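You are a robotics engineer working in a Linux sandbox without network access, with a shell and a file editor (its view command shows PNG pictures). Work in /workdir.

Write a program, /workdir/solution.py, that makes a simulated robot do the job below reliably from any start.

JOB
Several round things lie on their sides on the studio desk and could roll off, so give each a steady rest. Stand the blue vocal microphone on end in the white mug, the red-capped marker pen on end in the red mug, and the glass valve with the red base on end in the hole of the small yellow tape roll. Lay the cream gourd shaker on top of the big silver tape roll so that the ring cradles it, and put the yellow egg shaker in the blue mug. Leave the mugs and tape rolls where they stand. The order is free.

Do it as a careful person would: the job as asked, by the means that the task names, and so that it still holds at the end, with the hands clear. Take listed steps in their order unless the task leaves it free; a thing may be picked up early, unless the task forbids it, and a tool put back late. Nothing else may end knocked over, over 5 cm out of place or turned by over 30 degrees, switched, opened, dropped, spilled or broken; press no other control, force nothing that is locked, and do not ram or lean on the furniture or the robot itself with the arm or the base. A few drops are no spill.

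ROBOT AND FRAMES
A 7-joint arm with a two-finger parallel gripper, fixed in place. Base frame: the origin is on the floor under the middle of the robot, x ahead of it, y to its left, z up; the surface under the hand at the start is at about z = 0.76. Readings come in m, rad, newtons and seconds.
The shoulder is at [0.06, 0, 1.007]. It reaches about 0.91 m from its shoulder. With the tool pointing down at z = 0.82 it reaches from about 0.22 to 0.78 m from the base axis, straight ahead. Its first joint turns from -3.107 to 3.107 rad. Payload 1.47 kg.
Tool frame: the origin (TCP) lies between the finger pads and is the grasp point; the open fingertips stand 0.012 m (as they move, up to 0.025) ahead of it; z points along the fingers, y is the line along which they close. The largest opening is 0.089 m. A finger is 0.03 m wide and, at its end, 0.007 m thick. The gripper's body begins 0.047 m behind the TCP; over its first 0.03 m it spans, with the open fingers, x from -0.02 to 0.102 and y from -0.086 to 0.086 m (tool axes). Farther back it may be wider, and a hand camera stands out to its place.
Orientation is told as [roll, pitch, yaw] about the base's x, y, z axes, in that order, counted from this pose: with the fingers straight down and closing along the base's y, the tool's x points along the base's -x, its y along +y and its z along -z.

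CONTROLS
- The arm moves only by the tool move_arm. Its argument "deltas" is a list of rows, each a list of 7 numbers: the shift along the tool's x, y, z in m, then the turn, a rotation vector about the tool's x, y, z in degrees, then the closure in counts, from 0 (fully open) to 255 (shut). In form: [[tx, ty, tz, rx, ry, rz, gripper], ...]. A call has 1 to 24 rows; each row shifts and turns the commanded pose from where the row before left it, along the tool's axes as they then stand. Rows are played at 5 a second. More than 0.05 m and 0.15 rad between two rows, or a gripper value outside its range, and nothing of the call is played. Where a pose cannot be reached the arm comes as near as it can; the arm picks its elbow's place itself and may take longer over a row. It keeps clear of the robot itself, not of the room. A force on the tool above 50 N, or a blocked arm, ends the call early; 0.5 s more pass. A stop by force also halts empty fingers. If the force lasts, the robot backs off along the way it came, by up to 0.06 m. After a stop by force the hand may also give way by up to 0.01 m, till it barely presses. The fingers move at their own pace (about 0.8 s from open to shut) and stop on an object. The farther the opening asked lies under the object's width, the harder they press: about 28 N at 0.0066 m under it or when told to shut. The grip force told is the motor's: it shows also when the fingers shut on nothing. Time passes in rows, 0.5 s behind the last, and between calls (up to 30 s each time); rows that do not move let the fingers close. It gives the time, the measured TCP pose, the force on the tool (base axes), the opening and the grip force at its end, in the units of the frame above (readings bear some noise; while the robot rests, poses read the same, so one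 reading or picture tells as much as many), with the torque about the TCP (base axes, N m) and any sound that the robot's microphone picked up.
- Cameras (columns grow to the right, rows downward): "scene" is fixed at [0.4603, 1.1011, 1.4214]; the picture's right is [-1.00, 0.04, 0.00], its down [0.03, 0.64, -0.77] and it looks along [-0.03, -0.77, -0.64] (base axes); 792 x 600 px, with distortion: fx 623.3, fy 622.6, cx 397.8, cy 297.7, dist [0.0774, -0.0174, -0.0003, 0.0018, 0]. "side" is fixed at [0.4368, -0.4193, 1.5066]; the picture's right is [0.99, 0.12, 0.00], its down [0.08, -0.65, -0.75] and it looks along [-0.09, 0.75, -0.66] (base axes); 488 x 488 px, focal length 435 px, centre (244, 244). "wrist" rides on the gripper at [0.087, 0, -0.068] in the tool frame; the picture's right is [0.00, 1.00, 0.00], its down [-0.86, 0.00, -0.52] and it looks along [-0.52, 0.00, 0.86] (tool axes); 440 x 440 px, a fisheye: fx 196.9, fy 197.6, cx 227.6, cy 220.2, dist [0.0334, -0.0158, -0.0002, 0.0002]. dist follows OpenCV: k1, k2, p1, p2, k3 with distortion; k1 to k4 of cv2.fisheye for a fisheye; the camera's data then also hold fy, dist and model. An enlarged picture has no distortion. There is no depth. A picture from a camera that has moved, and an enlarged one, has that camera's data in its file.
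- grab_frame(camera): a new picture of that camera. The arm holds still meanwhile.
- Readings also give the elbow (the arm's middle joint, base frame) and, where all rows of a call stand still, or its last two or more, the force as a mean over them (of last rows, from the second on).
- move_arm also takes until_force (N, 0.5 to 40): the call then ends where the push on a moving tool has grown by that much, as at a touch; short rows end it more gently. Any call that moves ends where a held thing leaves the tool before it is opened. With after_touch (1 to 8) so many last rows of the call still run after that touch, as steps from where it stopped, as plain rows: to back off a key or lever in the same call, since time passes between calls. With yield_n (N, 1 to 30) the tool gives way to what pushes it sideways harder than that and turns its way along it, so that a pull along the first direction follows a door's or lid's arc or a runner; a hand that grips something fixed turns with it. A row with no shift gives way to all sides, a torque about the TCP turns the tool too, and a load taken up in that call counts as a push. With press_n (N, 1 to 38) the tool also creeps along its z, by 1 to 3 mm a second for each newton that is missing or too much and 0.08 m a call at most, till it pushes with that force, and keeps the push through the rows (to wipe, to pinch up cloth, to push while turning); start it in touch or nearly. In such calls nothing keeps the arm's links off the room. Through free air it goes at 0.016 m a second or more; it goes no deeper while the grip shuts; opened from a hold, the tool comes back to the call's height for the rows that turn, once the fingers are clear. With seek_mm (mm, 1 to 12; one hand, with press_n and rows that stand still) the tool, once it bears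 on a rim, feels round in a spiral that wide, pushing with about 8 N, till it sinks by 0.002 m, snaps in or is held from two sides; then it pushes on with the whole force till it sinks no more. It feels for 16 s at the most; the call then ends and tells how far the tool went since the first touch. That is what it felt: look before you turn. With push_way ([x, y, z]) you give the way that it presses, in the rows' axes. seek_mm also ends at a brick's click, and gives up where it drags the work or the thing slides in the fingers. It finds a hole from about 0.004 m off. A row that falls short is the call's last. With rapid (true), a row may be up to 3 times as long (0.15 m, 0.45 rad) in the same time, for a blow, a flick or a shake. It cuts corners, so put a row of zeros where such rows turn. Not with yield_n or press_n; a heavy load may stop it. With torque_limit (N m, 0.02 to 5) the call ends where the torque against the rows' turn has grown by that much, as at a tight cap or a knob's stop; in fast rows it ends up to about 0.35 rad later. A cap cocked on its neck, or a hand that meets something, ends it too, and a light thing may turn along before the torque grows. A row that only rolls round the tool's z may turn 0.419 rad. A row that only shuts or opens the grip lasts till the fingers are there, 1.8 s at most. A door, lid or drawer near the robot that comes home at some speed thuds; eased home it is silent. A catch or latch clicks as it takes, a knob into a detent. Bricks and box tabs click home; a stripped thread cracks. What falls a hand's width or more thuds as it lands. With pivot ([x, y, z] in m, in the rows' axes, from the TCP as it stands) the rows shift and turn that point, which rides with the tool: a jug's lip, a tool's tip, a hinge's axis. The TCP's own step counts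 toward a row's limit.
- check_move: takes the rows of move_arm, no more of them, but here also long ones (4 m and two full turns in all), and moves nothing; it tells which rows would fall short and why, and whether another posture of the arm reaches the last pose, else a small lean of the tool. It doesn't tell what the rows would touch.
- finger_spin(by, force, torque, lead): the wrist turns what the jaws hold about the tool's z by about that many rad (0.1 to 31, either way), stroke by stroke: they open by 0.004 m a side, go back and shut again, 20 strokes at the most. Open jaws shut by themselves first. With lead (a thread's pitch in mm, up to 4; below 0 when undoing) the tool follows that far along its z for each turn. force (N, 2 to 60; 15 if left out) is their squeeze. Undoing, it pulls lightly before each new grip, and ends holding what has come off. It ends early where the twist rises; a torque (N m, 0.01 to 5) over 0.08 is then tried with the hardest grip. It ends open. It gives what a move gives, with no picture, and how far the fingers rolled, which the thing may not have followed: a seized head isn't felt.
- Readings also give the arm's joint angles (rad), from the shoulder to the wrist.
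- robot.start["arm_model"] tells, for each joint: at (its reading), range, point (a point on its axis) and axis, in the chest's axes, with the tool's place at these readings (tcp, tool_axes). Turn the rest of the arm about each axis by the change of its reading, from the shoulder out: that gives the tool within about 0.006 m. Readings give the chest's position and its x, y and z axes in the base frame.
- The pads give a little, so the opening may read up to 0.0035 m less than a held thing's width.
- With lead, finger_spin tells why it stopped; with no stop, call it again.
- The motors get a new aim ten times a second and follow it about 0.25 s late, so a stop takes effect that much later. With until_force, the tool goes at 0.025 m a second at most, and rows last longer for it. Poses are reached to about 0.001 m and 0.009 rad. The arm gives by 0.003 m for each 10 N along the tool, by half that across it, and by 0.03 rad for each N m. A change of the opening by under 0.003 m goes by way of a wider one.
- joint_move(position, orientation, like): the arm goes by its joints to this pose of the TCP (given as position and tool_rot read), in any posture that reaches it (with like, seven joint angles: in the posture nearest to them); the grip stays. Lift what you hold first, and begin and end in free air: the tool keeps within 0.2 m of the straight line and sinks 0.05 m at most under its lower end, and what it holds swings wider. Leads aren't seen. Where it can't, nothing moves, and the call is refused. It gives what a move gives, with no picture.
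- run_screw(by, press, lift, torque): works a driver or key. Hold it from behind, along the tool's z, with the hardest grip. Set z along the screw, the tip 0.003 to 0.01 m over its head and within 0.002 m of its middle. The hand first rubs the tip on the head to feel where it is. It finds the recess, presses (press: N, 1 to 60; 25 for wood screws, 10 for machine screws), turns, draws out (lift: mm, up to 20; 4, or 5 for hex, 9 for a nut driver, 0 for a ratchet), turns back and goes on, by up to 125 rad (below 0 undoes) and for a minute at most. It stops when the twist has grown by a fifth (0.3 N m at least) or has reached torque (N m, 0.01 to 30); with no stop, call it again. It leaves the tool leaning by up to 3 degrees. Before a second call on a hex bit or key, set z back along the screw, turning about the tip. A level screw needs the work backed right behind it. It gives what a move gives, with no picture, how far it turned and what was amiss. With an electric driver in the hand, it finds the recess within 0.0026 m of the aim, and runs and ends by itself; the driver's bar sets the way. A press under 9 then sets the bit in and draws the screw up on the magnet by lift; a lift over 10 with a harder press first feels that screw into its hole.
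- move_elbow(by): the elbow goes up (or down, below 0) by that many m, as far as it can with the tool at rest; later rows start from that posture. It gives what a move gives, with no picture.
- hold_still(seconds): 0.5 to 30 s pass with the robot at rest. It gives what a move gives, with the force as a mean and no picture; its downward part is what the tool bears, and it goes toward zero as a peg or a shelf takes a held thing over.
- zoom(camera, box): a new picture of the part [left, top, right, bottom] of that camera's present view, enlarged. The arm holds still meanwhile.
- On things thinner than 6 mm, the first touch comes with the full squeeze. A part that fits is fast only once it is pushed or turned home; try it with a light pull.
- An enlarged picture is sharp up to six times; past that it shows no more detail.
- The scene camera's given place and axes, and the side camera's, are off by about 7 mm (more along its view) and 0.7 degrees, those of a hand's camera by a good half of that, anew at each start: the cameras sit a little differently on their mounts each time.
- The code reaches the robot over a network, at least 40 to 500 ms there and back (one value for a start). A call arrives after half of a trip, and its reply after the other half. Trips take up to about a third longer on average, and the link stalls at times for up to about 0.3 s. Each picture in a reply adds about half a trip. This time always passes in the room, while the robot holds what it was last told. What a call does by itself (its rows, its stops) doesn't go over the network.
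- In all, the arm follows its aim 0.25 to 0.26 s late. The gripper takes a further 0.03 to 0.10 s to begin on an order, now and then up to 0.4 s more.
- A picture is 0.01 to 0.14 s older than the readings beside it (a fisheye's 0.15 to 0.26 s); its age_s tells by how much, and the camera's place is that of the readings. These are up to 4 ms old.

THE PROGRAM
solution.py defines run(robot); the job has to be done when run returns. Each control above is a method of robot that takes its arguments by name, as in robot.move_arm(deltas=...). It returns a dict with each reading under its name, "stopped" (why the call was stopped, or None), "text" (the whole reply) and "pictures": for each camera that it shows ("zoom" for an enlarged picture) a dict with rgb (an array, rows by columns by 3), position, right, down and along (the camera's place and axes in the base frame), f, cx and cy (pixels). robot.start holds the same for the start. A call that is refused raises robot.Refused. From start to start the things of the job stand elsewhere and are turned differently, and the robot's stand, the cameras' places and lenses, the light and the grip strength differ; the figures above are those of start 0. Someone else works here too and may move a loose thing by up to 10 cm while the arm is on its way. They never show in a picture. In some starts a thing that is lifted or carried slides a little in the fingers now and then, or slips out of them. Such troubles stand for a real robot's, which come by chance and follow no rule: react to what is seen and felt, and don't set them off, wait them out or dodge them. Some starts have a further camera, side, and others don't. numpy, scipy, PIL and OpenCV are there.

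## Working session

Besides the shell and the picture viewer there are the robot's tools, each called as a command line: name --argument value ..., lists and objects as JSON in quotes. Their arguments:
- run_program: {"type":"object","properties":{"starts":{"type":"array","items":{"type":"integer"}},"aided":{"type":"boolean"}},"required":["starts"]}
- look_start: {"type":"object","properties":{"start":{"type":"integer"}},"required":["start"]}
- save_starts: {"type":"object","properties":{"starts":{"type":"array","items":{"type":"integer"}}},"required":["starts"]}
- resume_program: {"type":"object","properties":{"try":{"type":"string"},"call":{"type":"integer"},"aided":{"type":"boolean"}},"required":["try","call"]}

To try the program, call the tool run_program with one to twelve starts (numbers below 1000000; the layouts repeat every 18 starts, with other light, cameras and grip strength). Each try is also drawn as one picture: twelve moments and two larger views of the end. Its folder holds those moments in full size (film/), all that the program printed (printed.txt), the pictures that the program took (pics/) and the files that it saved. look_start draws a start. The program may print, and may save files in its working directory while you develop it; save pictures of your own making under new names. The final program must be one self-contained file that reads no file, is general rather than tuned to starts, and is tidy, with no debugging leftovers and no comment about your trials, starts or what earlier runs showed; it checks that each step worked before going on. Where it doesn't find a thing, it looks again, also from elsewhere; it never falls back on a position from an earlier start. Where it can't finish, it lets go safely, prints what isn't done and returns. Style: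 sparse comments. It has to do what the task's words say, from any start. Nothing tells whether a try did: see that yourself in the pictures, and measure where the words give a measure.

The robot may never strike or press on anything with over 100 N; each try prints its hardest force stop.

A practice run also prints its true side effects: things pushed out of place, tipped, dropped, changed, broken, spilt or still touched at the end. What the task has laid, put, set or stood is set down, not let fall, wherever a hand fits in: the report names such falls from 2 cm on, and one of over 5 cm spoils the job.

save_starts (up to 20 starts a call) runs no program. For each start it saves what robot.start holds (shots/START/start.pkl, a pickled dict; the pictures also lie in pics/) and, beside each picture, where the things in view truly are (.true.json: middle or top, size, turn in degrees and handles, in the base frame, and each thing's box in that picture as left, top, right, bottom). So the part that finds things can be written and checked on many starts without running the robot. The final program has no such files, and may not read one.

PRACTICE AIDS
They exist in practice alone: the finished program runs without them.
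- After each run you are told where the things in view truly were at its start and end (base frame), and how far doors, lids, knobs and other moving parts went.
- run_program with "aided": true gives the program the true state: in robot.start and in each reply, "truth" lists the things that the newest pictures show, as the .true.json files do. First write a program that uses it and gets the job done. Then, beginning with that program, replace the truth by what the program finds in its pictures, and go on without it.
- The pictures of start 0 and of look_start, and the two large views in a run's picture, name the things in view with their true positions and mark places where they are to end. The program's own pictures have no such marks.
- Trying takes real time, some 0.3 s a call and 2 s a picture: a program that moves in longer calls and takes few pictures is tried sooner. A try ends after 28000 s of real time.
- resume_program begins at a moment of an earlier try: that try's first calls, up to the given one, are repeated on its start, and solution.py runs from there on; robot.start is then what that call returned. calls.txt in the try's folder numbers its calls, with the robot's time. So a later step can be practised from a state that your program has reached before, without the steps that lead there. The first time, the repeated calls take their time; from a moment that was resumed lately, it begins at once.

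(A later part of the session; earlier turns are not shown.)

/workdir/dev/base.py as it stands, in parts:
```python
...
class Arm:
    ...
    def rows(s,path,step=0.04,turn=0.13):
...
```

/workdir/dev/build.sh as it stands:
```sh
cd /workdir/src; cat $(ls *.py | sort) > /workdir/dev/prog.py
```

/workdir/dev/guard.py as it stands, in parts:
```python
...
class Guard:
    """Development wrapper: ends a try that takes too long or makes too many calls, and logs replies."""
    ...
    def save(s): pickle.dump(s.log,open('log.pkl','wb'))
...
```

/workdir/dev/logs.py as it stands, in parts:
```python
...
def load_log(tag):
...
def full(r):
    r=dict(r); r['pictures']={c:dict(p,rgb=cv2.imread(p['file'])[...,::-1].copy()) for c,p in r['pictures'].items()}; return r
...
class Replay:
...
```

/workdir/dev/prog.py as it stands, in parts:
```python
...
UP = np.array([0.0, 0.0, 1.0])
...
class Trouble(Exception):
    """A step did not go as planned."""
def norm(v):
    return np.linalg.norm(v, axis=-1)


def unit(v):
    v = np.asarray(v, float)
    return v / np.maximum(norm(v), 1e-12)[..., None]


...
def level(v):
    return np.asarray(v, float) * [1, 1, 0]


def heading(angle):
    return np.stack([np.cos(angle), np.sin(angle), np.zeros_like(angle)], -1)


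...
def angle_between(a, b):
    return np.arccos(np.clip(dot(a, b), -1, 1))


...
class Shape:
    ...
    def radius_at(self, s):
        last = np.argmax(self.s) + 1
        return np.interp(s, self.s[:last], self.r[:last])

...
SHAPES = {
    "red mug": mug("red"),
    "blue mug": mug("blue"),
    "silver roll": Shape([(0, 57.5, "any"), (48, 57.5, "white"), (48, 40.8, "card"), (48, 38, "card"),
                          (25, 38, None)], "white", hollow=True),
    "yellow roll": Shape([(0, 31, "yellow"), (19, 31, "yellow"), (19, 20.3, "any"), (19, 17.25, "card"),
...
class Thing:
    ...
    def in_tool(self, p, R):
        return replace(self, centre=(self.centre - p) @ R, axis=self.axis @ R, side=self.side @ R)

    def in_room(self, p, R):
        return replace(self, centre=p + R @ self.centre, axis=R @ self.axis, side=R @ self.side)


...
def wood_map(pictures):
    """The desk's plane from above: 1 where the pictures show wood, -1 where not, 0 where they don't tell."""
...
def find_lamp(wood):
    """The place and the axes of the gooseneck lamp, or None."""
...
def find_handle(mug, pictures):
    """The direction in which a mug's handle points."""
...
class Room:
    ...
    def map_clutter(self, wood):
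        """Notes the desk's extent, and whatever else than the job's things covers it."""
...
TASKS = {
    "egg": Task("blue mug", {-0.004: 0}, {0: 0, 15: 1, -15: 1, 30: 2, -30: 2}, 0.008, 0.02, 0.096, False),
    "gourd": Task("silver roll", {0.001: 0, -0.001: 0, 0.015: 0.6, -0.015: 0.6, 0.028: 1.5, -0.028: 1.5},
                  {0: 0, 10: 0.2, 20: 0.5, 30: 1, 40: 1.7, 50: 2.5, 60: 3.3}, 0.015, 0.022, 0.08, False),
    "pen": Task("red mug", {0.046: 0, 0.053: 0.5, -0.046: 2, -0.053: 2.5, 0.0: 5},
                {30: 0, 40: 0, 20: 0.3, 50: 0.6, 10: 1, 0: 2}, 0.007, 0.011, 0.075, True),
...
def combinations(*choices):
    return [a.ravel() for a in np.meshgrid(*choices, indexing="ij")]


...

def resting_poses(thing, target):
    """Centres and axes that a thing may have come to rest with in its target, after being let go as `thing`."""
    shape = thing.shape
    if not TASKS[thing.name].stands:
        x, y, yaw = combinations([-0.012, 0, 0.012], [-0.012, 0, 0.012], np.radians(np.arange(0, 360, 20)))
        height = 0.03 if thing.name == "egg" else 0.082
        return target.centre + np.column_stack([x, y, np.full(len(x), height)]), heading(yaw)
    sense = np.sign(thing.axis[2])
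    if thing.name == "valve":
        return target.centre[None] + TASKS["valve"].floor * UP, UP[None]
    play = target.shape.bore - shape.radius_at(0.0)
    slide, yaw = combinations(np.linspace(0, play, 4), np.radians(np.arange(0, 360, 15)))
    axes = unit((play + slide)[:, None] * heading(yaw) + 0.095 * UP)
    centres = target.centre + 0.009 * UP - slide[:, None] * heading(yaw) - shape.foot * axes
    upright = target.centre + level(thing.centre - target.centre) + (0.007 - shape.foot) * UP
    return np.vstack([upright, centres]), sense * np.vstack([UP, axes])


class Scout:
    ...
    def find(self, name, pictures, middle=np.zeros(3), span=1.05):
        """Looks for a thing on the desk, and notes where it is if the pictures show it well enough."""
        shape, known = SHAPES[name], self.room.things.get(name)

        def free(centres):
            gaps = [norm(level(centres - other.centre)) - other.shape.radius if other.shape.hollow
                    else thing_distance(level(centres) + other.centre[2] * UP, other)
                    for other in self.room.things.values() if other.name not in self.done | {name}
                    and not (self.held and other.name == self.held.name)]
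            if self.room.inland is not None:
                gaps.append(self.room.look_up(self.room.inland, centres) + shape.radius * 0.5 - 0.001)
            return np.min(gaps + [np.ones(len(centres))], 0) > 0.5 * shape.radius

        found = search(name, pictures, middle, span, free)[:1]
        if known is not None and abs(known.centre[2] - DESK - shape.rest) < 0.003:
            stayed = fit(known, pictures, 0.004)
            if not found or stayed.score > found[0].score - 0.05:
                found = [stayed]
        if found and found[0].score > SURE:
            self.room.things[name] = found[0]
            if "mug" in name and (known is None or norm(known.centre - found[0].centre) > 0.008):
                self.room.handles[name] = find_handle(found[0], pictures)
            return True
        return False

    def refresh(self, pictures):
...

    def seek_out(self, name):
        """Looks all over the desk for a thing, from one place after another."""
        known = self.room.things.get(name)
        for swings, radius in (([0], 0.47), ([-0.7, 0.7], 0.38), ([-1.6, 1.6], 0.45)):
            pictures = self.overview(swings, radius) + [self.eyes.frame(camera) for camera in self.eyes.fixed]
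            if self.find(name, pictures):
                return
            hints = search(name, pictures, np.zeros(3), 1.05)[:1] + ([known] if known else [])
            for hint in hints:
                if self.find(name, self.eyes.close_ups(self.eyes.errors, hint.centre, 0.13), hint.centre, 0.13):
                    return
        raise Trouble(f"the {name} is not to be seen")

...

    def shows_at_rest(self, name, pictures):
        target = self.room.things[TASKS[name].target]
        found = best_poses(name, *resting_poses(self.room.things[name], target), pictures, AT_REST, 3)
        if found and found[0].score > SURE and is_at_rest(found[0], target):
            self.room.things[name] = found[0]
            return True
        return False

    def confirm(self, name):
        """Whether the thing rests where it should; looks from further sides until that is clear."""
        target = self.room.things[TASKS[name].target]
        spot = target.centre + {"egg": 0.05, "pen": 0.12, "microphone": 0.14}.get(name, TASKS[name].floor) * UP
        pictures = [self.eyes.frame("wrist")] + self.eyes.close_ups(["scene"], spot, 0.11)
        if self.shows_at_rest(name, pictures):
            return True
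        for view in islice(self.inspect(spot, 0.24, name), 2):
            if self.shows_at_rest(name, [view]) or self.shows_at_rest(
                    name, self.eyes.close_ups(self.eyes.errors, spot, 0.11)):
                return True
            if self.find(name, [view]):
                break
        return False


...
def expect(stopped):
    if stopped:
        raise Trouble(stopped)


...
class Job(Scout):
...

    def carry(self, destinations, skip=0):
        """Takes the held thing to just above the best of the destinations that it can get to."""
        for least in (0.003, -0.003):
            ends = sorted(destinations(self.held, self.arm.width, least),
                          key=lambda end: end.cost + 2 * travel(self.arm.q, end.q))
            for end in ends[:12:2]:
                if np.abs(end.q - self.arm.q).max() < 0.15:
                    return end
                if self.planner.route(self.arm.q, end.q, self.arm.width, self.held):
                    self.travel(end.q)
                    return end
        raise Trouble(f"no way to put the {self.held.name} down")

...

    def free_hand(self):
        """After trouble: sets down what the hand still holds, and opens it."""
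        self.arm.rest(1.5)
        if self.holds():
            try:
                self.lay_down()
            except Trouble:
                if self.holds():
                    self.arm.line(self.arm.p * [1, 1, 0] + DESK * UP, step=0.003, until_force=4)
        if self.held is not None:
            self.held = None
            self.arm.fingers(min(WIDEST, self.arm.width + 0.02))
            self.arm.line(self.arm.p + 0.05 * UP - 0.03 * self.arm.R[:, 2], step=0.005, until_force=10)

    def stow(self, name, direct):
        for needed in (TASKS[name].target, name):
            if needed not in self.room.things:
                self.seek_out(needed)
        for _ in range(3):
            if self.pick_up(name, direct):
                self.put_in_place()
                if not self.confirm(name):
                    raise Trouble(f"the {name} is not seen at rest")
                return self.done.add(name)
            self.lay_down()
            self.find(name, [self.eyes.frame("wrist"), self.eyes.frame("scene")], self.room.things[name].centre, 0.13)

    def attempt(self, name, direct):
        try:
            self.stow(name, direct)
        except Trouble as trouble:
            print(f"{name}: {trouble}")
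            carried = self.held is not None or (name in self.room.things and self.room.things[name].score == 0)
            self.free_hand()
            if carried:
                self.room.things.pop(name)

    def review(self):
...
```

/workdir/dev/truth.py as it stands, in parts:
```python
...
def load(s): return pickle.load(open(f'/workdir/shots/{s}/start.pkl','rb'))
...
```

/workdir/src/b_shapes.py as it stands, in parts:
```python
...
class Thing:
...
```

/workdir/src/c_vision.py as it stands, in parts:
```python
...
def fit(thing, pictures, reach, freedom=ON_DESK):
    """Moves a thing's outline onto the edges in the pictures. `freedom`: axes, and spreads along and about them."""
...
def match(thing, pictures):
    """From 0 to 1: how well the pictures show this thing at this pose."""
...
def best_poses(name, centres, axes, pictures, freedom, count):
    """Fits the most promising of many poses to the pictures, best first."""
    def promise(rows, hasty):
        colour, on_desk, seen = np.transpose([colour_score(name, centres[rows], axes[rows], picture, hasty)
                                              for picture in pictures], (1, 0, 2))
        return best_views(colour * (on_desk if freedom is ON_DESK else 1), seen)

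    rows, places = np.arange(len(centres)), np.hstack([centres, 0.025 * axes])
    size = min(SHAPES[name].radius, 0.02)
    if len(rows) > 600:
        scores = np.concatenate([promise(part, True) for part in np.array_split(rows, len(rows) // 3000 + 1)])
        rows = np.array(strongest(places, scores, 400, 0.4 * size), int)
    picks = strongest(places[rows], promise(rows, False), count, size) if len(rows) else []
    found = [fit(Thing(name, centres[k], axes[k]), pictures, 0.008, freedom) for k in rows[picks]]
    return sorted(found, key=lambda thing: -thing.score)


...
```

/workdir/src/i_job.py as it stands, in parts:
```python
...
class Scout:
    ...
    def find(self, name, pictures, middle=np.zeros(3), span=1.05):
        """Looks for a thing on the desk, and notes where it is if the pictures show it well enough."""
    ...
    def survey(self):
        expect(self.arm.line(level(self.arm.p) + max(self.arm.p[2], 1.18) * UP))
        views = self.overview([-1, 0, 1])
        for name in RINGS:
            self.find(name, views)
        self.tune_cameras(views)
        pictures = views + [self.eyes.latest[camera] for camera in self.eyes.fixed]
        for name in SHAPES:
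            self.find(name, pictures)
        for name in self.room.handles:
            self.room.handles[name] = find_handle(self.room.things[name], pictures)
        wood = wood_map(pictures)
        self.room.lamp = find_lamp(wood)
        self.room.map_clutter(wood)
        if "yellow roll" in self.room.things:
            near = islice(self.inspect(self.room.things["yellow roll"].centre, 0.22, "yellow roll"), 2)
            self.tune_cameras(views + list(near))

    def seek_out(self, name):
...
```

```bash
cd /workdir; cat dev/guard.py dev/logs.py dev/t_survey.py dev/draw.py dev/truth.py dev/mont.py dev/t_plan.py
```

```text
import time,signal,pickle
class Overdue(BaseException): pass
class Guard:
    """Development wrapper: ends a try that takes too long or makes too many calls, and logs replies."""
    def __init__(s,robot,seconds=900,calls=700):
        s._r=robot; s._t=time.time(); s._n=0; s._lim=(seconds,calls); s.start=robot.start; s.Refused=robot.Refused; s.last=robot.start
        s.log=[('start',{},s.slim(robot.start))]; s.waited=0
        try:
            def boom(*a): raise Overdue('alarm')
            signal.signal(signal.SIGALRM,boom); signal.alarm(int(seconds)+60)
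        except Exception as e: print('no alarm',e)
    @staticmethod
    def slim(r):
        r=dict(r); r['pictures']={c:{k:v for k,v in p.items() if k!='rgb'} for c,p in r.get('pictures',{}).items()}; return r
    def save(s): pickle.dump(s.log,open('log.pkl','wb'))
    def __getattr__(s,name):
        f=getattr(s._r,name)
        def call(**k):
            s._n+=1; t=time.time()
            if t-s._t>s._lim[0] or s._n>s._lim[1]: raise Overdue(f'{s._n} calls {time.time()-s._t:.0f}s')
            try: s.last=f(**k)
            except s.Refused as e:
                s.log.append((name,k,str(e))); print('REFUSED',name,e); raise
            s.waited+=time.time()-t
            s.log.append((name,k,s.slim(s.last))); return s.last
        return call
import sys,pickle,glob,os,cv2,numpy as np,json
sys.path.insert(0,'/workdir/dev')
def rundir(tag): return glob.glob(f'/workdir/runs/{tag}*')[0] if not os.path.isdir(f'/workdir/runs/{tag}') else f'/workdir/runs/{tag}'
def load_log(tag):
    d=rundir(tag); log=pickle.load(open(d+'/log.pkl','rb')); files=sorted(glob.glob(d+'/pics/*.png')); k=0
    for i,(n,a,r) in enumerate(log):
        if isinstance(r,str): continue
        if i==0:
            for c,p in r['pictures'].items(): p['file']=f'{d}/pics/000_{c}.png'
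            files=[f for f in files if not os.path.basename(f).startswith('000_')]
        else:
            for c,p in r['pictures'].items(): p['file']=files[k]; k+=1
    return log
def full(r):
    r=dict(r); r['pictures']={c:dict(p,rgb=cv2.imread(p['file'])[...,::-1].copy()) for c,p in r['pictures'].items()}; return r
class End(BaseException): pass
class Replay:
    class Refused(Exception): pass
    def __init__(s,log): s.log=log; s.i=0; s.start=s.last=full(log[0][2])
    def __getattr__(s,name):
        def call(**k):
            s.i+=1
            if s.i>=len(s.log) or s.log[s.i][0]!=name: raise End(f'{s.i} {name}')
            r=s.log[s.i][2]
            if isinstance(r,str): raise s.Refused(r)
            s.last=full(r); return s.last
        return call
import sys,time; sys.path.insert(0,'/workdir/dev')
from prog import *; import prog; from logs import *; from truth import convert,truth
def true_things(s):
    T=truth(s%18); return {n:Thing(n,*SHAPES[n].lying(c[:2],np.array(np.arctan2(u[1],u[0])))) for n,(c,u,y) in T.items()},T
def replay_survey(tag,verbose=True):
    L=load_log(tag); s=int(tag.split('start')[1]); TT,T=true_things(s)
    rob=Replay(L); job=Job(rob); job.planner.route=lambda a,b,*k:[b]
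    def jump(g):
        while rob.i+1<len(L) and L[rob.i+1][0]=='joint_move': job.arm.order(rob.joint_move)
    job.arm.jump=jump
    of=job.find
    def find(name,pictures,*a):
        t=time.time(); r=of(name,pictures,*a); t=time.time()-t
        tf=fit(TT[name],pictures,0.004); th=job.room.things.get(name)
        e=th and 1000*norm(level(th.centre-TT[name].centre))
        if verbose and (not r or e>6 or th.score<0.42 or t>4):
            print(f'  {name:12s} n{len(pictures)} found {r} sc {th.score if th else 0:.2f} err {e or 0:.0f} truefit {tf.score:.2f}',[round(match(tf,[p]),2) for p in pictures],f'{t:.1f}s')
        return r
    job.find=find
    t=time.time()
    try: job.survey()
    except End as e: print('end',e)
    print(tag,f'{time.time()-t:.0f}s',' '.join(f"{n[:5]} {th.score:.2f}/{1000*norm(level(th.centre-TT[n].centre)):.1f}" for n,th in job.room.things.items()),'| handles',[round(np.degrees(angle_between(h,heading(np.radians(T[m][2]))))) for m,h in job.room.handles.items()])
    return job
if __name__=='__main__':
    for tag in sys.argv[1:]: replay_survey(tag)
import sys; sys.path.insert(0,'/workdir/dev')
from prog import *
def overlay(pic,things,size=300,rad=None,reach=0.0015,label=None):
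    th=things[0]; uv=pic.project(th.centre+(0.5*th.shape.top*UP if th.shape.hollow else 0)); rad=rad or max(th.shape.top,th.shape.radius)*(0.9 if th.shape.hollow and th.shape.top>.06 else 1.35)
    h=pic.focal[0]*rad/norm(th.centre-pic.position); k=size/(2*h)
    M=np.array([[k,0,size/2-k*uv[0]],[0,k,size/2-k*uv[1]]]); im=cv2.warpAffine(pic.rgb.clip(0,255).astype(np.uint8),M,(size,size),flags=cv2.INTER_CUBIC)
    for t,col in zip(things,[(0,255,0),(255,0,255),(0,255,255)]):
        P=contour(t,pic.position,0.004)[0]; u=pic.project(P); ok=pic.shows(P,u,t.name)
        for q in u[ok]*k+M[:,2]: cv2.circle(im,tuple(np.round(q).astype(int)),1,col,-1)
    cv2.putText(im,label or ' '.join(f'{match(t,[pic]):.2f}' for t in things),(3,15),0,0.5,(0,255,255),1)
    return im
import json,pickle,numpy as np
def load(s): return pickle.load(open(f'/workdir/shots/{s}/start.pkl','rb'))
def dirv(deg): return np.array([np.cos(np.radians(deg)),np.sin(np.radians(deg)),0])
def convert(things,mugs=None):
    """name -> (centre, axis, handle yaw)"""
    out={}; M=[]
    for t in things:
        n=t['name']
        if 'yaw' not in t: continue
        c=np.array(t['centre'],float); y=t['yaw']
        if n=='mug': M.append((np.r_[(c-0.019*dirv(y))[:2],0.76],np.array([0,0,1.]),y))
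        elif n=='duct tape': out['silver roll']=(np.r_[c[:2],.76],np.array([0,0,1.]),y)
        elif n=='insulating tape': out['yellow roll']=(np.r_[c[:2],.76],np.array([0,0,1.]),y)
        elif n=='gourd shaker': out['gourd']=(c,dirv(y),y)
        elif n=='egg shaker': out['egg']=(c,dirv(y-90),y)
        elif n=='marker pen': out['pen']=(c,dirv(y),y)
        elif n=='vocal microphone': out['microphone']=(c,dirv(y-90),y)
        elif n=='amplifier valve': out['valve']=(c,dirv(y-90),y)
    if len(M)==3:
        d=lambda m,o: np.linalg.norm(m[0]-o[0])
        if 'silver roll' in out:
            blue=max(M,key=lambda m:d(m,out['silver roll'])); rest=[m for m in M if m is not blue]
            red=min(rest,key=lambda m:np.hypot(m[0][0]-.06,m[0][1])); white=[m for m in rest if m is not red][0]
            out['blue mug'],out['red mug'],out['white mug']=blue,red,white
    return out
def truth(s):
    T={}
    import os
    for c in ('scene','side','wrist'):
        f=f'/workdir/shots/{s}/pics/000_{c}.true.json'
        if os.path.exists(f):
            for t in json.load(open(f))['things']: T[(t['name'],tuple(t['centre']))]=t
    return convert(T.values())
import sys,pickle,numpy as np,cv2
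def load(s): return pickle.load(open(f'/workdir/shots/{s}/start.pkl','rb'))
def mont(ims,cols,path):
    h=max(i.shape[0] for i in ims);w=max(i.shape[1] for i in ims)
    rows=(len(ims)+cols-1)//cols
    M=np.zeros((rows*h,cols*w,3),np.uint8)
    for k,i in enumerate(ims):
        M[k//cols*h:k//cols*h+i.shape[0],k%cols*w:k%cols*w+i.shape[1]]=i
    cv2.imwrite(path,M[...,::-1])
if __name__=='__main__':
    for g in range(3):
        mont([load(s)['pictures']['scene']['rgb'] for s in range(g*6,g*6+6)],2,f'/workdir/v/scene{g}.png')
    mont([load(s)['pictures']['wrist']['rgb'] for s in range(0,12)],4,f'/workdir/v/wrist.png')
    mont([load(s)['pictures']['side']['rgb'] for s in range(0,12)],4,f'/workdir/v/side.png')
import sys,time; sys.path.insert(0,'/workdir/dev')
from prog import *; from truth import *
import copy
rooms=pickle.load(open('dev/rooms.pkl','rb'))
starts=[int(a) for a in sys.argv[1:]] or range(18)
def desc(m,thing):
    h=thing.in_tool(m.p,m.R)
    return f"tilt{np.degrees(angle_between(m.R[:,2],-UP)):.0f} pitch{np.degrees(np.arcsin(-h.axis[2])):.0f} s{-h.centre@h.axis*1000:.0f} w{m.width*1000:.0f}"
for s in starts:
    st=load(s); room=rooms[s]; ch=Chain(st); pl=Planner(ch,room)
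    for n in TASKS:
        t=time.time(); th=room.things[n]
        pr=pl.pairs(th,pl.placings,0.002); kind='direct'
        if not pr:
            pr=pl.pairs(th,pl.layings,0.002); kind='LAY'
        if not pr: print(s,n,'NONE',round(time.time()-t,1)); continue
        c,g=pr[0]; held=th.in_tool(g.p,g.R); w=2*th.shape.radius_at(-held.centre@held.axis)
        ends=(pl.placings if kind=='direct' else pl.layings)(held,w,0.002); e=min(ends,key=lambda e:e.cost+travel(g.q,e.q))
        t1=time.time()
        qa=ch.inverse(g.away[None],g.R[None],g.q[None])[0][0]
        r=pl.route(qa,e.q,w,held)
        print(s,n,kind,f'cost {c:.1f} g{g.cost:.1f} e{e.cost:.1f}',desc(g,th),f'| place tilt{np.degrees(angle_between(e.R[:,2],-UP)):.0f}',np.round(e.q,1).tolist(),'route',None if r is None else len(r),f't {t1-t:.1f} {time.time()-t1:.1f}')
        if kind=='direct':
            room.things[n]=held.in_room(e.p,e.R)
```

View /workdir/start0/pics/000_scene.png

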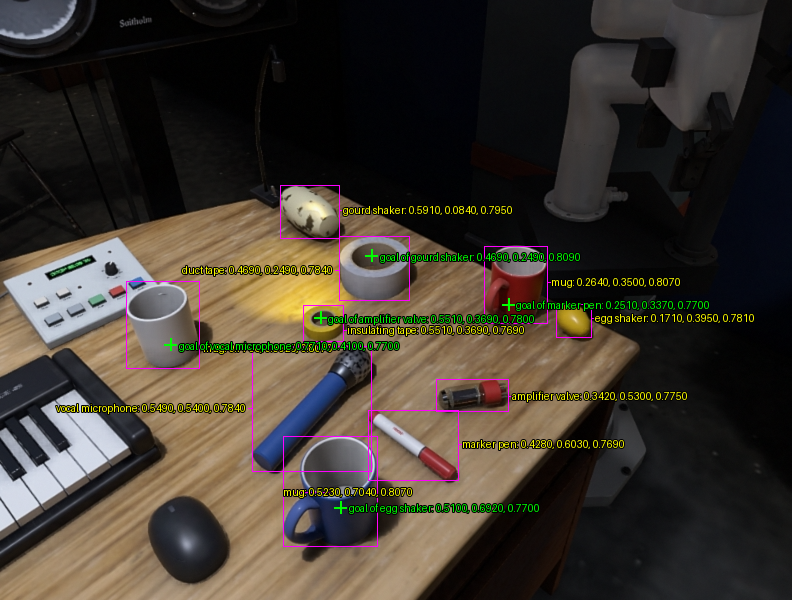

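```bash
cd /workdir; python - <<'E'
import re
def sub(f,a,b):
    s=open(f).read(); assert s.count(a)==1,(f,a,s.count(a)); open(f,'w').write(s.replace(a,b))
sub('src/c_vision.py','''    found = [fit(Thing(name, centres[k], axes[k]), pictures, 0.008, freedom) for k in rows[picks]]
    return sorted(found, key=lambda thing: -thing.score)
''','''    found, reach = [], max(0.008, 0.35 * SHAPES[name].radius)
    for k in rows[picks]:
        found.append(fit(Thing(name, centres[k], axes[k]), pictures, reach, freedom))
        if len(found) > 1 and max(thing.score for thing in found) > 0.5:
            break
    found.sort(key=lambda thing: -thing.score)
    again = [fit(thing, pictures, reach, freedom) for thing in found[:2] if 0.15 < found[0].score < 0.5]
    return sorted(found + again, key=lambda thing: -thing.score)
''')
sub('src/i_job.py','''        pictures = views + [self.eyes.latest[camera] for camera in self.eyes.fixed]
        for name in SHAPES:
            self.find(name, pictures)
        for name in self.room.handles:
            self.room.handles[name] = find_handle(self.room.things[name], pictures)
        wood = wood_map(pictures)
        self.room.lamp = find_lamp(wood)
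        self.room.map_clutter(wood)
''','''        pictures = views + [self.eyes.latest[camera] for camera in self.eyes.fixed]
        self.room.map_clutter(wood_map(pictures))
        for name in SHAPES:
            known = self.room.things.get(name)
            if known is None or match(known, pictures) < 0.55:
                self.find(name, pictures)
        for name in self.room.handles:
            self.room.handles[name] = find_handle(self.room.things[name], pictures)
        wood = wood_map(pictures)
        self.room.lamp = find_lamp(wood)
        self.room.map_clutter(wood)
''')
E
sh dev/build.sh; export OPENBLAS_NUM_THREADS=1; (python dev/t_survey.py 012_start4 012_start11 & python dev/t_survey.py 012_start3; wait); python -c "
import pickle,sys
sys.path.insert(0,'dev')
L=pickle.load(open('runs/012_start3/log.pkl','rb'))
for t in L[0][2]['truth']: print(t)
print(L[-1][2]['text'][:1500])
"
```

```text
  blue mug     n3 found True sc 0.36 err 8 truefit 0.32 [0.33, 0.32, 0.08] 1.8s
  yellow roll  n3 found False sc 0.00 err 0 truefit 0.06 [0.04, 0.04, 0.09] 1.7s
  white mug    n3 found True sc 0.35 err 282 truefit 0.32 [0.2, 0.41, 0.23] 3.6s
  blue mug     n5 found True sc 0.49 err 5 truefit 0.49 [0.4, 0.4, 0.08, 0.62, 0.36] 4.2s
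  gourd        n5 found True sc 0.48 err 1 truefit 0.48 [0.21, 0.47, 0.47, 0.49, 0.49] 5.7s
  valve        n5 found True sc 0.49 err 1 truefit 0.49 [0.25, 0.22, 0.38, 0.6, 0.43] 4.2s
end 11 hold_still
012_start3 43s red m 0.62/1.8 blue  0.49/4.8 silve 0.51/0.6 white 0.61/1.1 yello 0.61/0.3 micro 0.62/3.5 gourd 0.48/0.6 egg 0.73/2.8 pen 0.59/1.8 valve 0.49/1.1 | handles [1, 1, 97]
  red mug      n3 found True sc 0.59 err 7 truefit 0.59 [0.62, 0.59, 0.52] 0.6s
  blue mug     n3 found True sc 0.37 err 6 truefit 0.33 [0.22, 0.22, 0.46] 2.6s
  silver roll  n5 found True sc 0.50 err 1 truefit 0.50 [0.5, 0.54, 0.38, 0.48, 0.17] 5.6s
  gourd        n5 found True sc 0.50 err 1 truefit 0.50 [0.35, 0.56, 0.47, 0.41, 0.34] 5.7s
012_start4 44s red m 0.62/2.9 blue  0.57/3.2 silve 0.48/1.2 yello 0.54/0.9 white 0.58/0.8 micro 0.79/2.4 gourd 0.50/0.9 egg 0.87/0.2 pen 0.70/3.4 valve 0.64/2.6 | handles [3, 0, 8]
  blue mug     n3 found False sc 0.00 err 0 truefit 0.28 [0.1, 0.15, 0.43] 2.3s
  blue mug     n5 found True sc 0.47 err 2 truefit 0.47 [0.11, 0.2, 0.36, 0.51, 0.5] 4.1s
012_start11 34s red m 0.64/0.7 silve 0.74/1.2 yello 0.74/0.9 white 0.66/1.0 blue  0.51/1.5 micro 0.67/1.4 gourd 0.61/3.2 egg 0.84/1.6 pen 0.79/3.4 valve 0.56/0.7 | handles [2, 2, 0]
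{'name': 'gourd shaker', 'centre': [0.781, 0.052, 0.795], 'size': [0.136, 0.07, 0.07], 'yaw': -49.0, 'tilt': 0, 'foot_top_z': [0.76, 0.83]}
{'name': 'duct tape', 'centre': [0.427, 0.079, 0.784], 'size': [0.115, 0.115, 0.048], 'yaw': 14.0, 'tilt': 0, 'foot_top_z': [0.76, 0.808]}
{'name': 'egg shaker', 'centre': [0.196, 0.316, 0.781], 'size': [0.045, 0.055, 0.043], 'yaw': -39.0, 'tilt': 0, 'foot_top_z': [0.76, 0.803]}
{'name': 'mug', 'centre': [0.478, 0.592, 0.807], 'size': [0.116, 0.078, 0.095], 'yaw': -49.0, 'tilt': 0, 'foot_top_z': [0.76, 0.855], 'handles': [[0.514, 0.552, 0.815]]}
{'name': 'marker pen', 'centre': [0.414, 0.516, 0.769], 'size': [0.135, 0.02, 0.018], 'yaw': 106.0, 'tilt': 0, 'foot_top_z': [0.76, 0.778]}
{'name': 'mug', 'centre': [0.326, 0.173, 0.807], 'size': [0.116, 0.078, 0.095], 'yaw': 46.0, 'tilt': 0, 'foot_top_z': [0.76, 0.855], 'handles': [[0.363, 0.211, 0.815]]}
{'name': 'vocal microphone', 'centre': [0.616, 0.458, 0.784], 'size': [0.048, 0.211, 0.048], 'yaw': -25.0, 'tilt': 0, 'foot_top_z': [0.759, 0.808]}
{'name': 'mug', 'centre': [0.742, 0.24, 0.807], 'size': [0.116, 0.078, 0.095], 'yaw': 42.0, 'tilt': 0, 'foot_top_z': [0.76, 0.855], 'handles': [[0.781, 0.276, 0.815]]}
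{'name': 'amplifier valve', 'centre': [0.39, 0.361, 0.775], 'size': [0.032, 0.095, 0.03], 'yaw': 86.0, 'tilt': 0, 'foot_top_z': [0.76, 0.791]}
{'name': 'insulating tape', 'centre': [0.573, 0.275, 0.769], 'size': [0.062, 0.062, 0.019], 'yaw': -135.0, 'tilt': 0, 'foot_top_z': [0.76, 0.779]}
{'name': 'right gooseneck lamp switch', 'centre': [0.668, -0.081, 0.789], 'handles': [[0.668, -0.081, 0.792]], 'moves': 'turns', 'axis': [0.71, 0.71, 0.0], 'pivot': [0.665, -0.078, 0.777], 'now': 38.0, 'shut_open': [0.0, 38.0]}
taken
```

```bash
cd /workdir; python - <<'E'
def sub(f,a,b):
    s=open(f).read(); assert s.count(a)==1,(f,a,s.count(a)); open(f,'w').write(s.replace(a,b))
J='src/i_job.py'
sub(J,'''def resting_poses(thing, target):
    """Centres and axes that a thing may have come to rest with in its target, after being let go as `thing`."""
    shape = thing.shape
    if not TASKS[thing.name].stands:
        x, y, yaw = combinations([-0.012, 0, 0.012], [-0.012, 0, 0.012], np.radians(np.arange(0, 360, 20)))
        height = 0.03 if thing.name == "egg" else 0.082
        return target.centre + np.column_stack([x, y, np.full(len(x), height)]), heading(yaw)
    sense = np.sign(thing.axis[2])
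    if thing.name == "valve":
        return target.centre[None] + TASKS["valve"].floor * UP, UP[None]
    play = target.shape.bore - shape.radius_at(0.0)
    slide, yaw = combinations(np.linspace(0, play, 4), np.radians(np.arange(0, 360, 15)))
    axes = unit((play + slide)[:, None] * heading(yaw) + 0.095 * UP)
    centres = target.centre + 0.009 * UP - slide[:, None] * heading(yaw) - shape.foot * axes
    upright = target.centre + level(thing.centre - target.centre) + (0.007 - shape.foot) * UP
    return np.vstack([upright, centres]), sense * np.vstack([UP, axes])
''','''def resting_poses(name, target):
    """Centres and axes that a thing may have come to rest with in its target."""
    shape = SHAPES[name]
    if name == "valve":
        return target.centre[None] + TASKS[name].floor * UP, UP[None]
    if not TASKS[name].stands:
        x, y, yaw = combinations([-0.012, 0, 0.012], [-0.012, 0, 0.012], np.radians(np.arange(0, 360, 20)))
        height = 0.03 if name == "egg" else 0.082
        return target.centre + np.column_stack([x, y, np.full(len(x), height)]), heading(yaw)
    play = target.shape.bore - shape.radius_at(0.0)
    slide, lean, yaw = combinations(np.linspace(0, play, 4), [0, 1], np.radians(np.arange(0, 360, 15)))
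    axes = unit((lean * (play + slide))[:, None] * heading(yaw) + 0.095 * UP)
    centres = target.centre + 0.008 * UP - slide[:, None] * heading(yaw) - shape.foot * axes
    return (np.vstack([centres, centres]), np.vstack([axes, -axes])) if name == "pen" else (centres, axes)
''')
sub(J,"*resting_poses(self.room.things[name], target)","*resting_poses(name, target)")
sub(J,'''            if self.find(name, [view]):
                break
        return False
''','''        return False
''')
sub(J,"def carry(self, destinations, skip=0):","def carry(self, destinations):")
sub(J,'''                if not self.confirm(name):
                    raise Trouble(f"the {name} is not seen at rest")
''','''                if not self.confirm(name):
                    del self.room.things[name]
                    raise Trouble(f"the {name} is not seen at rest")
''')
sub(J,'''            carried = self.held is not None or (name in self.room.things and self.room.things[name].score == 0)
            self.free_hand()
            if carried:
                self.room.things.pop(name)
''','''            self.free_hand()
''')
sub(J,'''        if self.held is not None:
            self.held = None
''','''        if self.held is not None:
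            del self.room.things[self.held.name]
            self.held = None
''')
E
cat > dev/harness.py <<'E'
"""Development wrapper: logs each step of the job against the truth (when aided) to dbg.txt."""
import sys,time,traceback,json
sys.path.insert(0,'/workdir/dev')
import numpy as np
from guard import Guard,Overdue
from truth import convert
NAMES={'gourd':'gourd shaker','egg':'egg shaker','pen':'marker pen','microphone':'vocal microphone','valve':'amplifier valve','silver roll':'duct tape','yellow roll':'insulating tape'}
def instrument(P,robot,out):
    t0=time.time(); c0=time.process_time(); known={}
    def say(*a):
        print(f"{len(robot.log)-1:3d} {robot.last['clock']:6.1f}s cpu{time.process_time()-c0:4.0f}",*a,file=out,flush=True)
    def r(v,k=1000,d=1): return np.round(np.asarray(v,float)*k,d).tolist()
    def tru(name,near):
        T=None
        for n,k,rep in reversed(robot.log[-6:]):
            if isinstance(rep,dict) and rep.get('truth'):
                c=[t for t in rep['truth'] if t['name']==NAMES.get(name,'mug')]
                if c:
                    t=min(c,key=lambda t:np.linalg.norm(np.array(t['centre'])-near))
                    if name in NAMES or np.linalg.norm(np.array(t['centre'])-near)<0.16: return t
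    def err(th):
        t=tru(th.name,th.centre)
        if not t: return 'notruth'
        c=np.array(t['centre'],float)
        if 'mug' in th.name: c=c-0.019*P.heading(np.radians(t['yaw']))
        mid=th.centre+(th.shape.top/2*P.UP if th.shape.hollow else 0)
        s=f"err{r(mid-c,1000,0)}"
        if not th.shape.hollow:
            off=0 if th.name in('gourd','pen') else -90
            s+=f" yaw {np.degrees(np.arctan2(th.axis[1],th.axis[0])):.0f}/{(t['yaw']+off+180)%360-180:.0f} elev {np.degrees(np.arcsin(th.axis[2])):.0f}/tilt{t.get('tilt')} z{t['foot_top_z']}"
        return s
    def wrap(cls,name,after,before=None):
        f=getattr(cls,name)
        def g(self,*a,**k):
            b=before(self,*a,**k) if before else None
            try: res=f(self,*a,**k)
            except P.Trouble as e:
                say(name,'TROUBLE',e); raise
            after(self,res,b,*a,**k); return res
        setattr(cls,name,g)
    def a_find(s,res,b,name,pics,*a):
        th=s.room.things.get(name); say('find',name,f'n{len(pics)}',res,th and f'{th.score:.2f} at {r(th.centre[:2],1000,0)} {err(th)}')
    wrap(P.Scout,'find',a_find)
    def a_gauge(s,res,b,pics):
        h=s.held; th=h.in_room(s.arm.p,s.arm.R)
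        say('gauge',h.name,f'{h.score:.2f}' if h is not b else 'KEPT',[round(P.match(th,[p]),2) for p in pics],'moved',r(h.centre-b.centre),f'{np.degrees(P.angle_between(h.axis,b.axis)):.1f}deg',err(th),f'w{s.arm.width*1000:.1f}')
    wrap(P.Scout,'gauge',a_gauge,lambda s,p:s.held)
    bp=P.best_poses; last={}
    def best_poses(*a):
        last['f']=bp(*a); return last['f']
    P.best_poses=best_poses
    def a_rest(s,res,b,name,pics):
        f=last['f'][0] if last['f'] else None
        say('at_rest',name,f'n{len(pics)}',res,f and f"{f.score:.2f} off{r(f.centre-s.room.things[P.TASKS[name].target].centre,1000,0)} {err(f)}")
    wrap(P.Scout,'shows_at_rest',a_rest)
    def a_choose(s,res,b,name,direct):
        m,final=res; h=s.room.things[name].in_tool(m.p,m.R)
        say('choose',name,'final' if final else 'LAY',f"cost{m.cost:.1f} tilt{np.degrees(P.angle_between(m.R[:,2],-P.UP)):.0f} pitch{np.degrees(np.arcsin(-h.axis[2])):.0f} s{-h.centre@h.axis*1000:.0f} w{m.width*1000:.0f}",r(m.q,1,1))
    wrap(P.Job,'choose',a_choose)
    wrap(P.Job,'pick_up',lambda s,res,b,*a:say('picked',s.held.name,f'w{s.arm.width*1000:.1f}',r(s.held.centre)))
    wrap(P.Job,'carry',lambda s,e,b,d:say('carry',d.__name__,f'cost{e.cost:.1f} tilt{np.degrees(P.angle_between(e.R[:,2],-P.UP)):.0f} to go {r(e.outer-s.arm.p,1000,0)} w{s.arm.width*1000:.1f}',r(e.q,1,1)))
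    wrap(P.Job,'lower',lambda s,res,b,*a:say('lower short',r(res),robot.last['force'],robot.last['stopped']))
    wrap(P.Job,'let_go',lambda s,res,b,*a:say('let go'))
    wrap(P.Job,'free_hand',lambda s,res,b,*a:say('freed'))
    wrap(P.Arm,'feel_in',lambda s,res,b,*a:say('feel_in',robot.last['text'][-260:].replace('\n',' ')))
    wrap(P.Scout,'seek_out',lambda s,res,b,*a:say('sought',a))
    wrap(P.Scout,'travel',lambda s,res,b,*a:None)
    wrap(P.Scout,'survey',lambda s,res,b:say('survey',{c:r(e) for c,e in s.eyes.errors.items()},'lamp',s.room.lamp and r(s.room.lamp[0][:2],1000,0),'\n    '+'; '.join(f'{n} {t.score:.2f}' for n,t in s.room.things.items())))
    def a_order(s,res,b,control,**k):
        if res: say('  stopped:',res[:200],robot.last.get('force'))
    wrap(P.Arm,'order',a_order)
    return say
def run(robot,P,seconds=2400,calls=900,noside=False):
    if noside:
        robot.start['pictures'].pop('side',None)
    robot=Guard(robot,seconds,calls); out=open('dbg.txt','w'); t=time.time()
    say=instrument(P,robot,out)
    try: P.run(robot)
    except BaseException as e:
        print('CRASH',repr(e)[:200]); traceback.print_exc(file=out)
    finally:
        say('end'); robot.save(); out.close(); print(f'wall {time.time()-t:.0f}s cpu {time.process_time():.0f}s calls {robot._n}')
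E
cat > dev/use_harness.sh <<'E'
sh /workdir/dev/build.sh
cat > /workdir/solution.py <<EOF
import os,sys,shutil; os.environ['OPENBLAS_NUM_THREADS']='1'; sys.path.insert(0,'/workdir/dev')
import prog,harness
def run(robot):
    shutil.copy('/workdir/dev/prog.py','prog_used.py'); harness.run(robot,prog,noside=${1:-False})
EOF
E
sh dev/use_harness.sh; python -c "import solution"
```

```text
(no output)
```

run_program --starts '[0,1]' --aided true

```text
start 0: the program crashed; ended at 12 s after 10 calls; force stops 0; side effects: none; picture: runs/013_start0/film.png
truly, at the start (base frame, m): gourd shaker middle [0.591, 0.084, 0.795], turned 128.0 degrees; duct tape middle [0.469, 0.249, 0.784], turned 99.0 degrees; egg shaker middle [0.171, 0.395, 0.781], turned -160.0 degrees; mug middle [0.523, 0.704, 0.807], turned 45.0 degrees; marker pen middle [0.428, 0.603, 0.769], turned 135.0 degrees; mug middle [0.264, 0.35, 0.807], turned 45.0 degrees; vocal microphone middle [0.549, 0.54, 0.784], turned -35.0 degrees; mug middle [0.773, 0.392, 0.807], turned -83.0 degrees; amplifier valve middle [0.342, 0.53, 0.775], turned 99.0 degrees; insulating tape middle [0.551, 0.369, 0.769], turned -34.0 degrees
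truly, at the end (base frame, m): gourd shaker middle [0.591, 0.084, 0.795], turned 128.0 degrees; duct tape middle [0.469, 0.249, 0.784], turned 99.0 degrees; egg shaker middle [0.171, 0.395, 0.781], turned -160.0 degrees; mug middle [0.523, 0.704, 0.807], turned 45.0 degrees; marker pen middle [0.428, 0.603, 0.769], turned 135.0 degrees; mug middle [0.264, 0.35, 0.807], turned 45.0 degrees; vocal microphone middle [0.549, 0.54, 0.784], turned -35.0 degrees; mug middle [0.773, 0.392, 0.807], turned -83.0 degrees; amplifier valve middle [0.342, 0.53, 0.775], turned 99.0 degrees; insulating tape middle [0.551, 0.369, 0.769], turned -34.0 degrees; right gooseneck lamp switch middle [0.668, -0.01, 0.789], turned to 38.0 degrees (shut 0.0, open 38.0)
truly, parts that move: right gooseneck lamp switch turns from 0 (shut) to 38 (open) degrees: 38 at the start, 38 to 38 on the way, 38 at the end
CRASH KeyError('clock')
Traceback (most recent call last):
  File "solution.py", line 4, in run
    shutil.copy('/workdir/dev/prog.py','prog_used.py'); harness.run(robot,prog,noside=False)
                                                        ~~~~~~~~~~~^^^^^^^^^^^^^^^^^^^^^^^^^
  File "/workdir/dev/harness.py", line 82, in run
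    say('end'); robot.save(); out.close(); print(f'wall {time.time()-t:.0f}s cpu {time.process_time():.0f}s calls {robot._n}')
    ~~~^^^^^^^
  File "/workdir/dev/harness.py", line 11, in say
    print(f"{len(robot.log)-1:3d} {robot.last['clock']:6.1f}s cpu{time.process_time()-c0:4.0f}",*a,file=out,flush=True)
                                   ~~~~~~~~~~^^^^^^^^^
KeyError: 'clock'

start 1: the program crashed; ended at 13 s after 10 calls; force stops 0; side effects: none; picture: runs/013_start1/film.png
truly, at the start (base frame, m): gourd shaker middle [0.829, 0.068, 0.795], turned 115.0 degrees; duct tape middle [0.515, 0.04, 0.784], turned 134.0 degrees; egg shaker middle [0.307, 0.34, 0.781], turned -97.0 degrees; mug middle [0.549, 0.608, 0.807], turned 45.0 degrees; marker pen middle [0.322, 0.463, 0.769], turned -21.0 degrees; mug middle [0.364, 0.19, 0.807], turned 21.0 degrees; vocal microphone middle [0.573, 0.421, 0.784], turned -128.0 degrees; mug middle [0.765, 0.305, 0.807], turned 20.0 degrees; amplifier valve middle [0.423, 0.321, 0.775], turned 126.0 degrees; insulating tape middle [0.593, 0.256, 0.769], turned -135.0 degrees
truly, at the end (base frame, m): gourd shaker middle [0.829, 0.068, 0.795], turned 115.0 degrees; duct tape middle [0.515, 0.04, 0.784], turned 134.0 degrees; egg shaker middle [0.307, 0.34, 0.781], turned -97.0 degrees; mug middle [0.549, 0.608, 0.807], turned 45.0 degrees; marker pen middle [0.322, 0.463, 0.769], turned -21.0 degrees; mug middle [0.364, 0.19, 0.807], turned 21.0 degrees; vocal microphone middle [0.573, 0.421, 0.784], turned -128.0 degrees; mug middle [0.765, 0.305, 0.807], turned 20.0 degrees; amplifier valve middle [0.423, 0.321, 0.775], turned 126.0 degrees; insulating tape middle [0.593, 0.256, 0.769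], turned -135.0 degrees; right gooseneck lamp switch middle [0.668, -0.081, 0.789], turned to 38.0 degrees (shut 0.0, open 38.0)
truly, parts that move: right gooseneck lamp switch turns from 0 (shut) to 38 (open) degrees: 38 at the start, 38 to 38 on the way, 38 at the end
CRASH KeyError('clock')
Traceback (most recent call last):
  File "solution.py", line 4, in run
    shutil.copy('/workdir/dev/prog.py','prog_used.py'); harness.run(robot,prog,noside=False)
                                                        ~~~~~~~~~~~^^^^^^^^^^^^^^^^^^^^^^^^^
  File "/workdir/dev/harness.py", line 82, in run
    say('end'); robot.save(); out.close(); print(f'wall {time.time()-t:.0f}s cpu {time.process_time():.0f}s calls {robot._n}')
    ~~~^^^^^^^
  File "/workdir/dev/harness.py", line 11, in say
    print(f"{len(robot.log)-1:3d} {robot.last['clock']:6.1f}s cpu{time.process_time()-c0:4.0f}",*a,file=out,flush=True)
                                   ~~~~~~~~~~^^^^^^^^^
KeyError: 'clock'
```

```bash
cd /workdir; python - <<'E'
s=open('dev/harness.py').read()
s=s.replace("{robot.last['clock']:6.1f}s","{next(x[2]['clock'] for x in reversed(robot.log) if isinstance(x[2],dict) and 'clock' in x[2]):6.1f}s")
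open('dev/harness.py','w').write(s)
E
cat > /tmp/t.py <<'E'
import sys; sys.path.insert(0,'/workdir/dev')
import os; os.chdir('/tmp')
import prog,harness
from logs import *
rob=Replay(load_log('012_start4'))
harness.run(rob,prog)
print(open('dbg.txt').read()[-2500:])
E
OPENBLAS_NUM_THREADS=1 python /tmp/t.py
```

```text
CRASH End('17 move_arm')
wall 44s cpu 44s calls 17
13.0] err[-2.0, 1.0, -3.0] yaw 157/157 elev 3/tilt0 z[0.759, 0.808]
 10   12.4s cpu  29 find gourd n5 True 0.50 at [780.0, -21.0] err[1.0, 0.0, 0.0] yaw 88/88 elev -0/tilt0 z[0.76, 0.83]
 10   12.4s cpu  30 find egg n5 True 0.87 at [420.0, 194.0] err[0.0, -0.0, 0.0] yaw -118/-119 elev -0/tilt0 z[0.76, 0.803]
 10   12.4s cpu  32 find pen n5 True 0.70 at [270.0, 230.0] err[-3.0, -0.0, 0.0] yaw 90/91 elev -0/tilt0 z[0.76, 0.778]
 10   12.4s cpu  34 find valve n5 True 0.64 at [452.0, 61.0] err[1.0, -2.0, 0.0] yaw 113/113 elev -0/tilt0 z[0.76, 0.791]
 16   49.1s cpu  41 survey {'scene': [-1.5, 0.4, -2.4, -5.6, -8.5, -9.4], 'wrist': [-2.5, 0.7, 7.6, 0.6, 2.6, 2.1], 'side': [-0.7, 1.2, -1.1, -6.2, -1.6, 6.4]} lamp [1000.0, -45.0] 
    red mug 0.62; blue mug 0.57; silver roll 0.48; yellow roll 0.54; white mug 0.58; microphone 0.79; gourd 0.50; egg 0.87; pen 0.70; valve 0.64
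 16   49.1s cpu  44 choose egg final cost0.0 tilt0 pitch0 s-4 w68 [0.5, -0.0, 0.0, 2.4, 0.0, 0.8, -0.6]
Traceback (most recent call last):
  File "/workdir/dev/harness.py", line 78, in run
    try: P.run(robot)
         ~~~~~^^^^^^^
  File "/workdir/dev/prog.py", line 1525, in run
    job.work()
    ~~~~~~~~^^
  File "/workdir/dev/prog.py", line 1516, in work
    self.attempt(name, direct=lap == 0)
    ~~~~~~~~~~~~^^^^^^^^^^^^^^^^^^^^^^^
  File "/workdir/dev/prog.py", line 1498, in attempt
    self.stow(name, direct)
    ~~~~~~~~~^^^^^^^^^^^^^^
  File "/workdir/dev/prog.py", line 1487, in stow
    if self.pick_up(name, direct):
       ~~~~~~~~~~~~^^^^^^^^^^^^^^
  File "/workdir/dev/harness.py", line 36, in g
    try: res=f(self,*a,**k)
             ~^^^^^^^^^^^^^
  File "/workdir/dev/prog.py", line 1365, in pick_up
    arm.fingers(grasp.width)
    ~~~~~~~~~~~^^^^^^^^^^^^^
  File "/workdir/dev/prog.py", line 1093, in fingers
    self.order(self.robot.move_arm, deltas=[[0, 0, 0, 0, 0, 0, self.closure]])
    ~~~~~~~~~~^^^^^^^^^^^^^^^^^^^^^^^^^^^^^^^^^^^^^^^^^^^^^^^^^^^^^^^^^^^^^^^^
  File "/workdir/dev/harness.py", line 36, in g
    try: res=f(self,*a,**k)
             ~^^^^^^^^^^^^^
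  File "/workdir/dev/prog.py", line 1052, in order
    reply = control(**arguments)
  File "/workdir/dev/guard.py", line 21, in call
    try: s.last=f(**k)
                ~^^^^^
  File "/workdir/dev/logs.py", line 23, in call
    if s.i>=len(s.log) or s.log[s.i][0]!=name: raise End(f'{s.i} {name}')
                                               ^^^^^^^^^^^^^^^^^^^^^^^^^^
logs.End: 17 move_arm
 16   49.1s cpu  44 end
```

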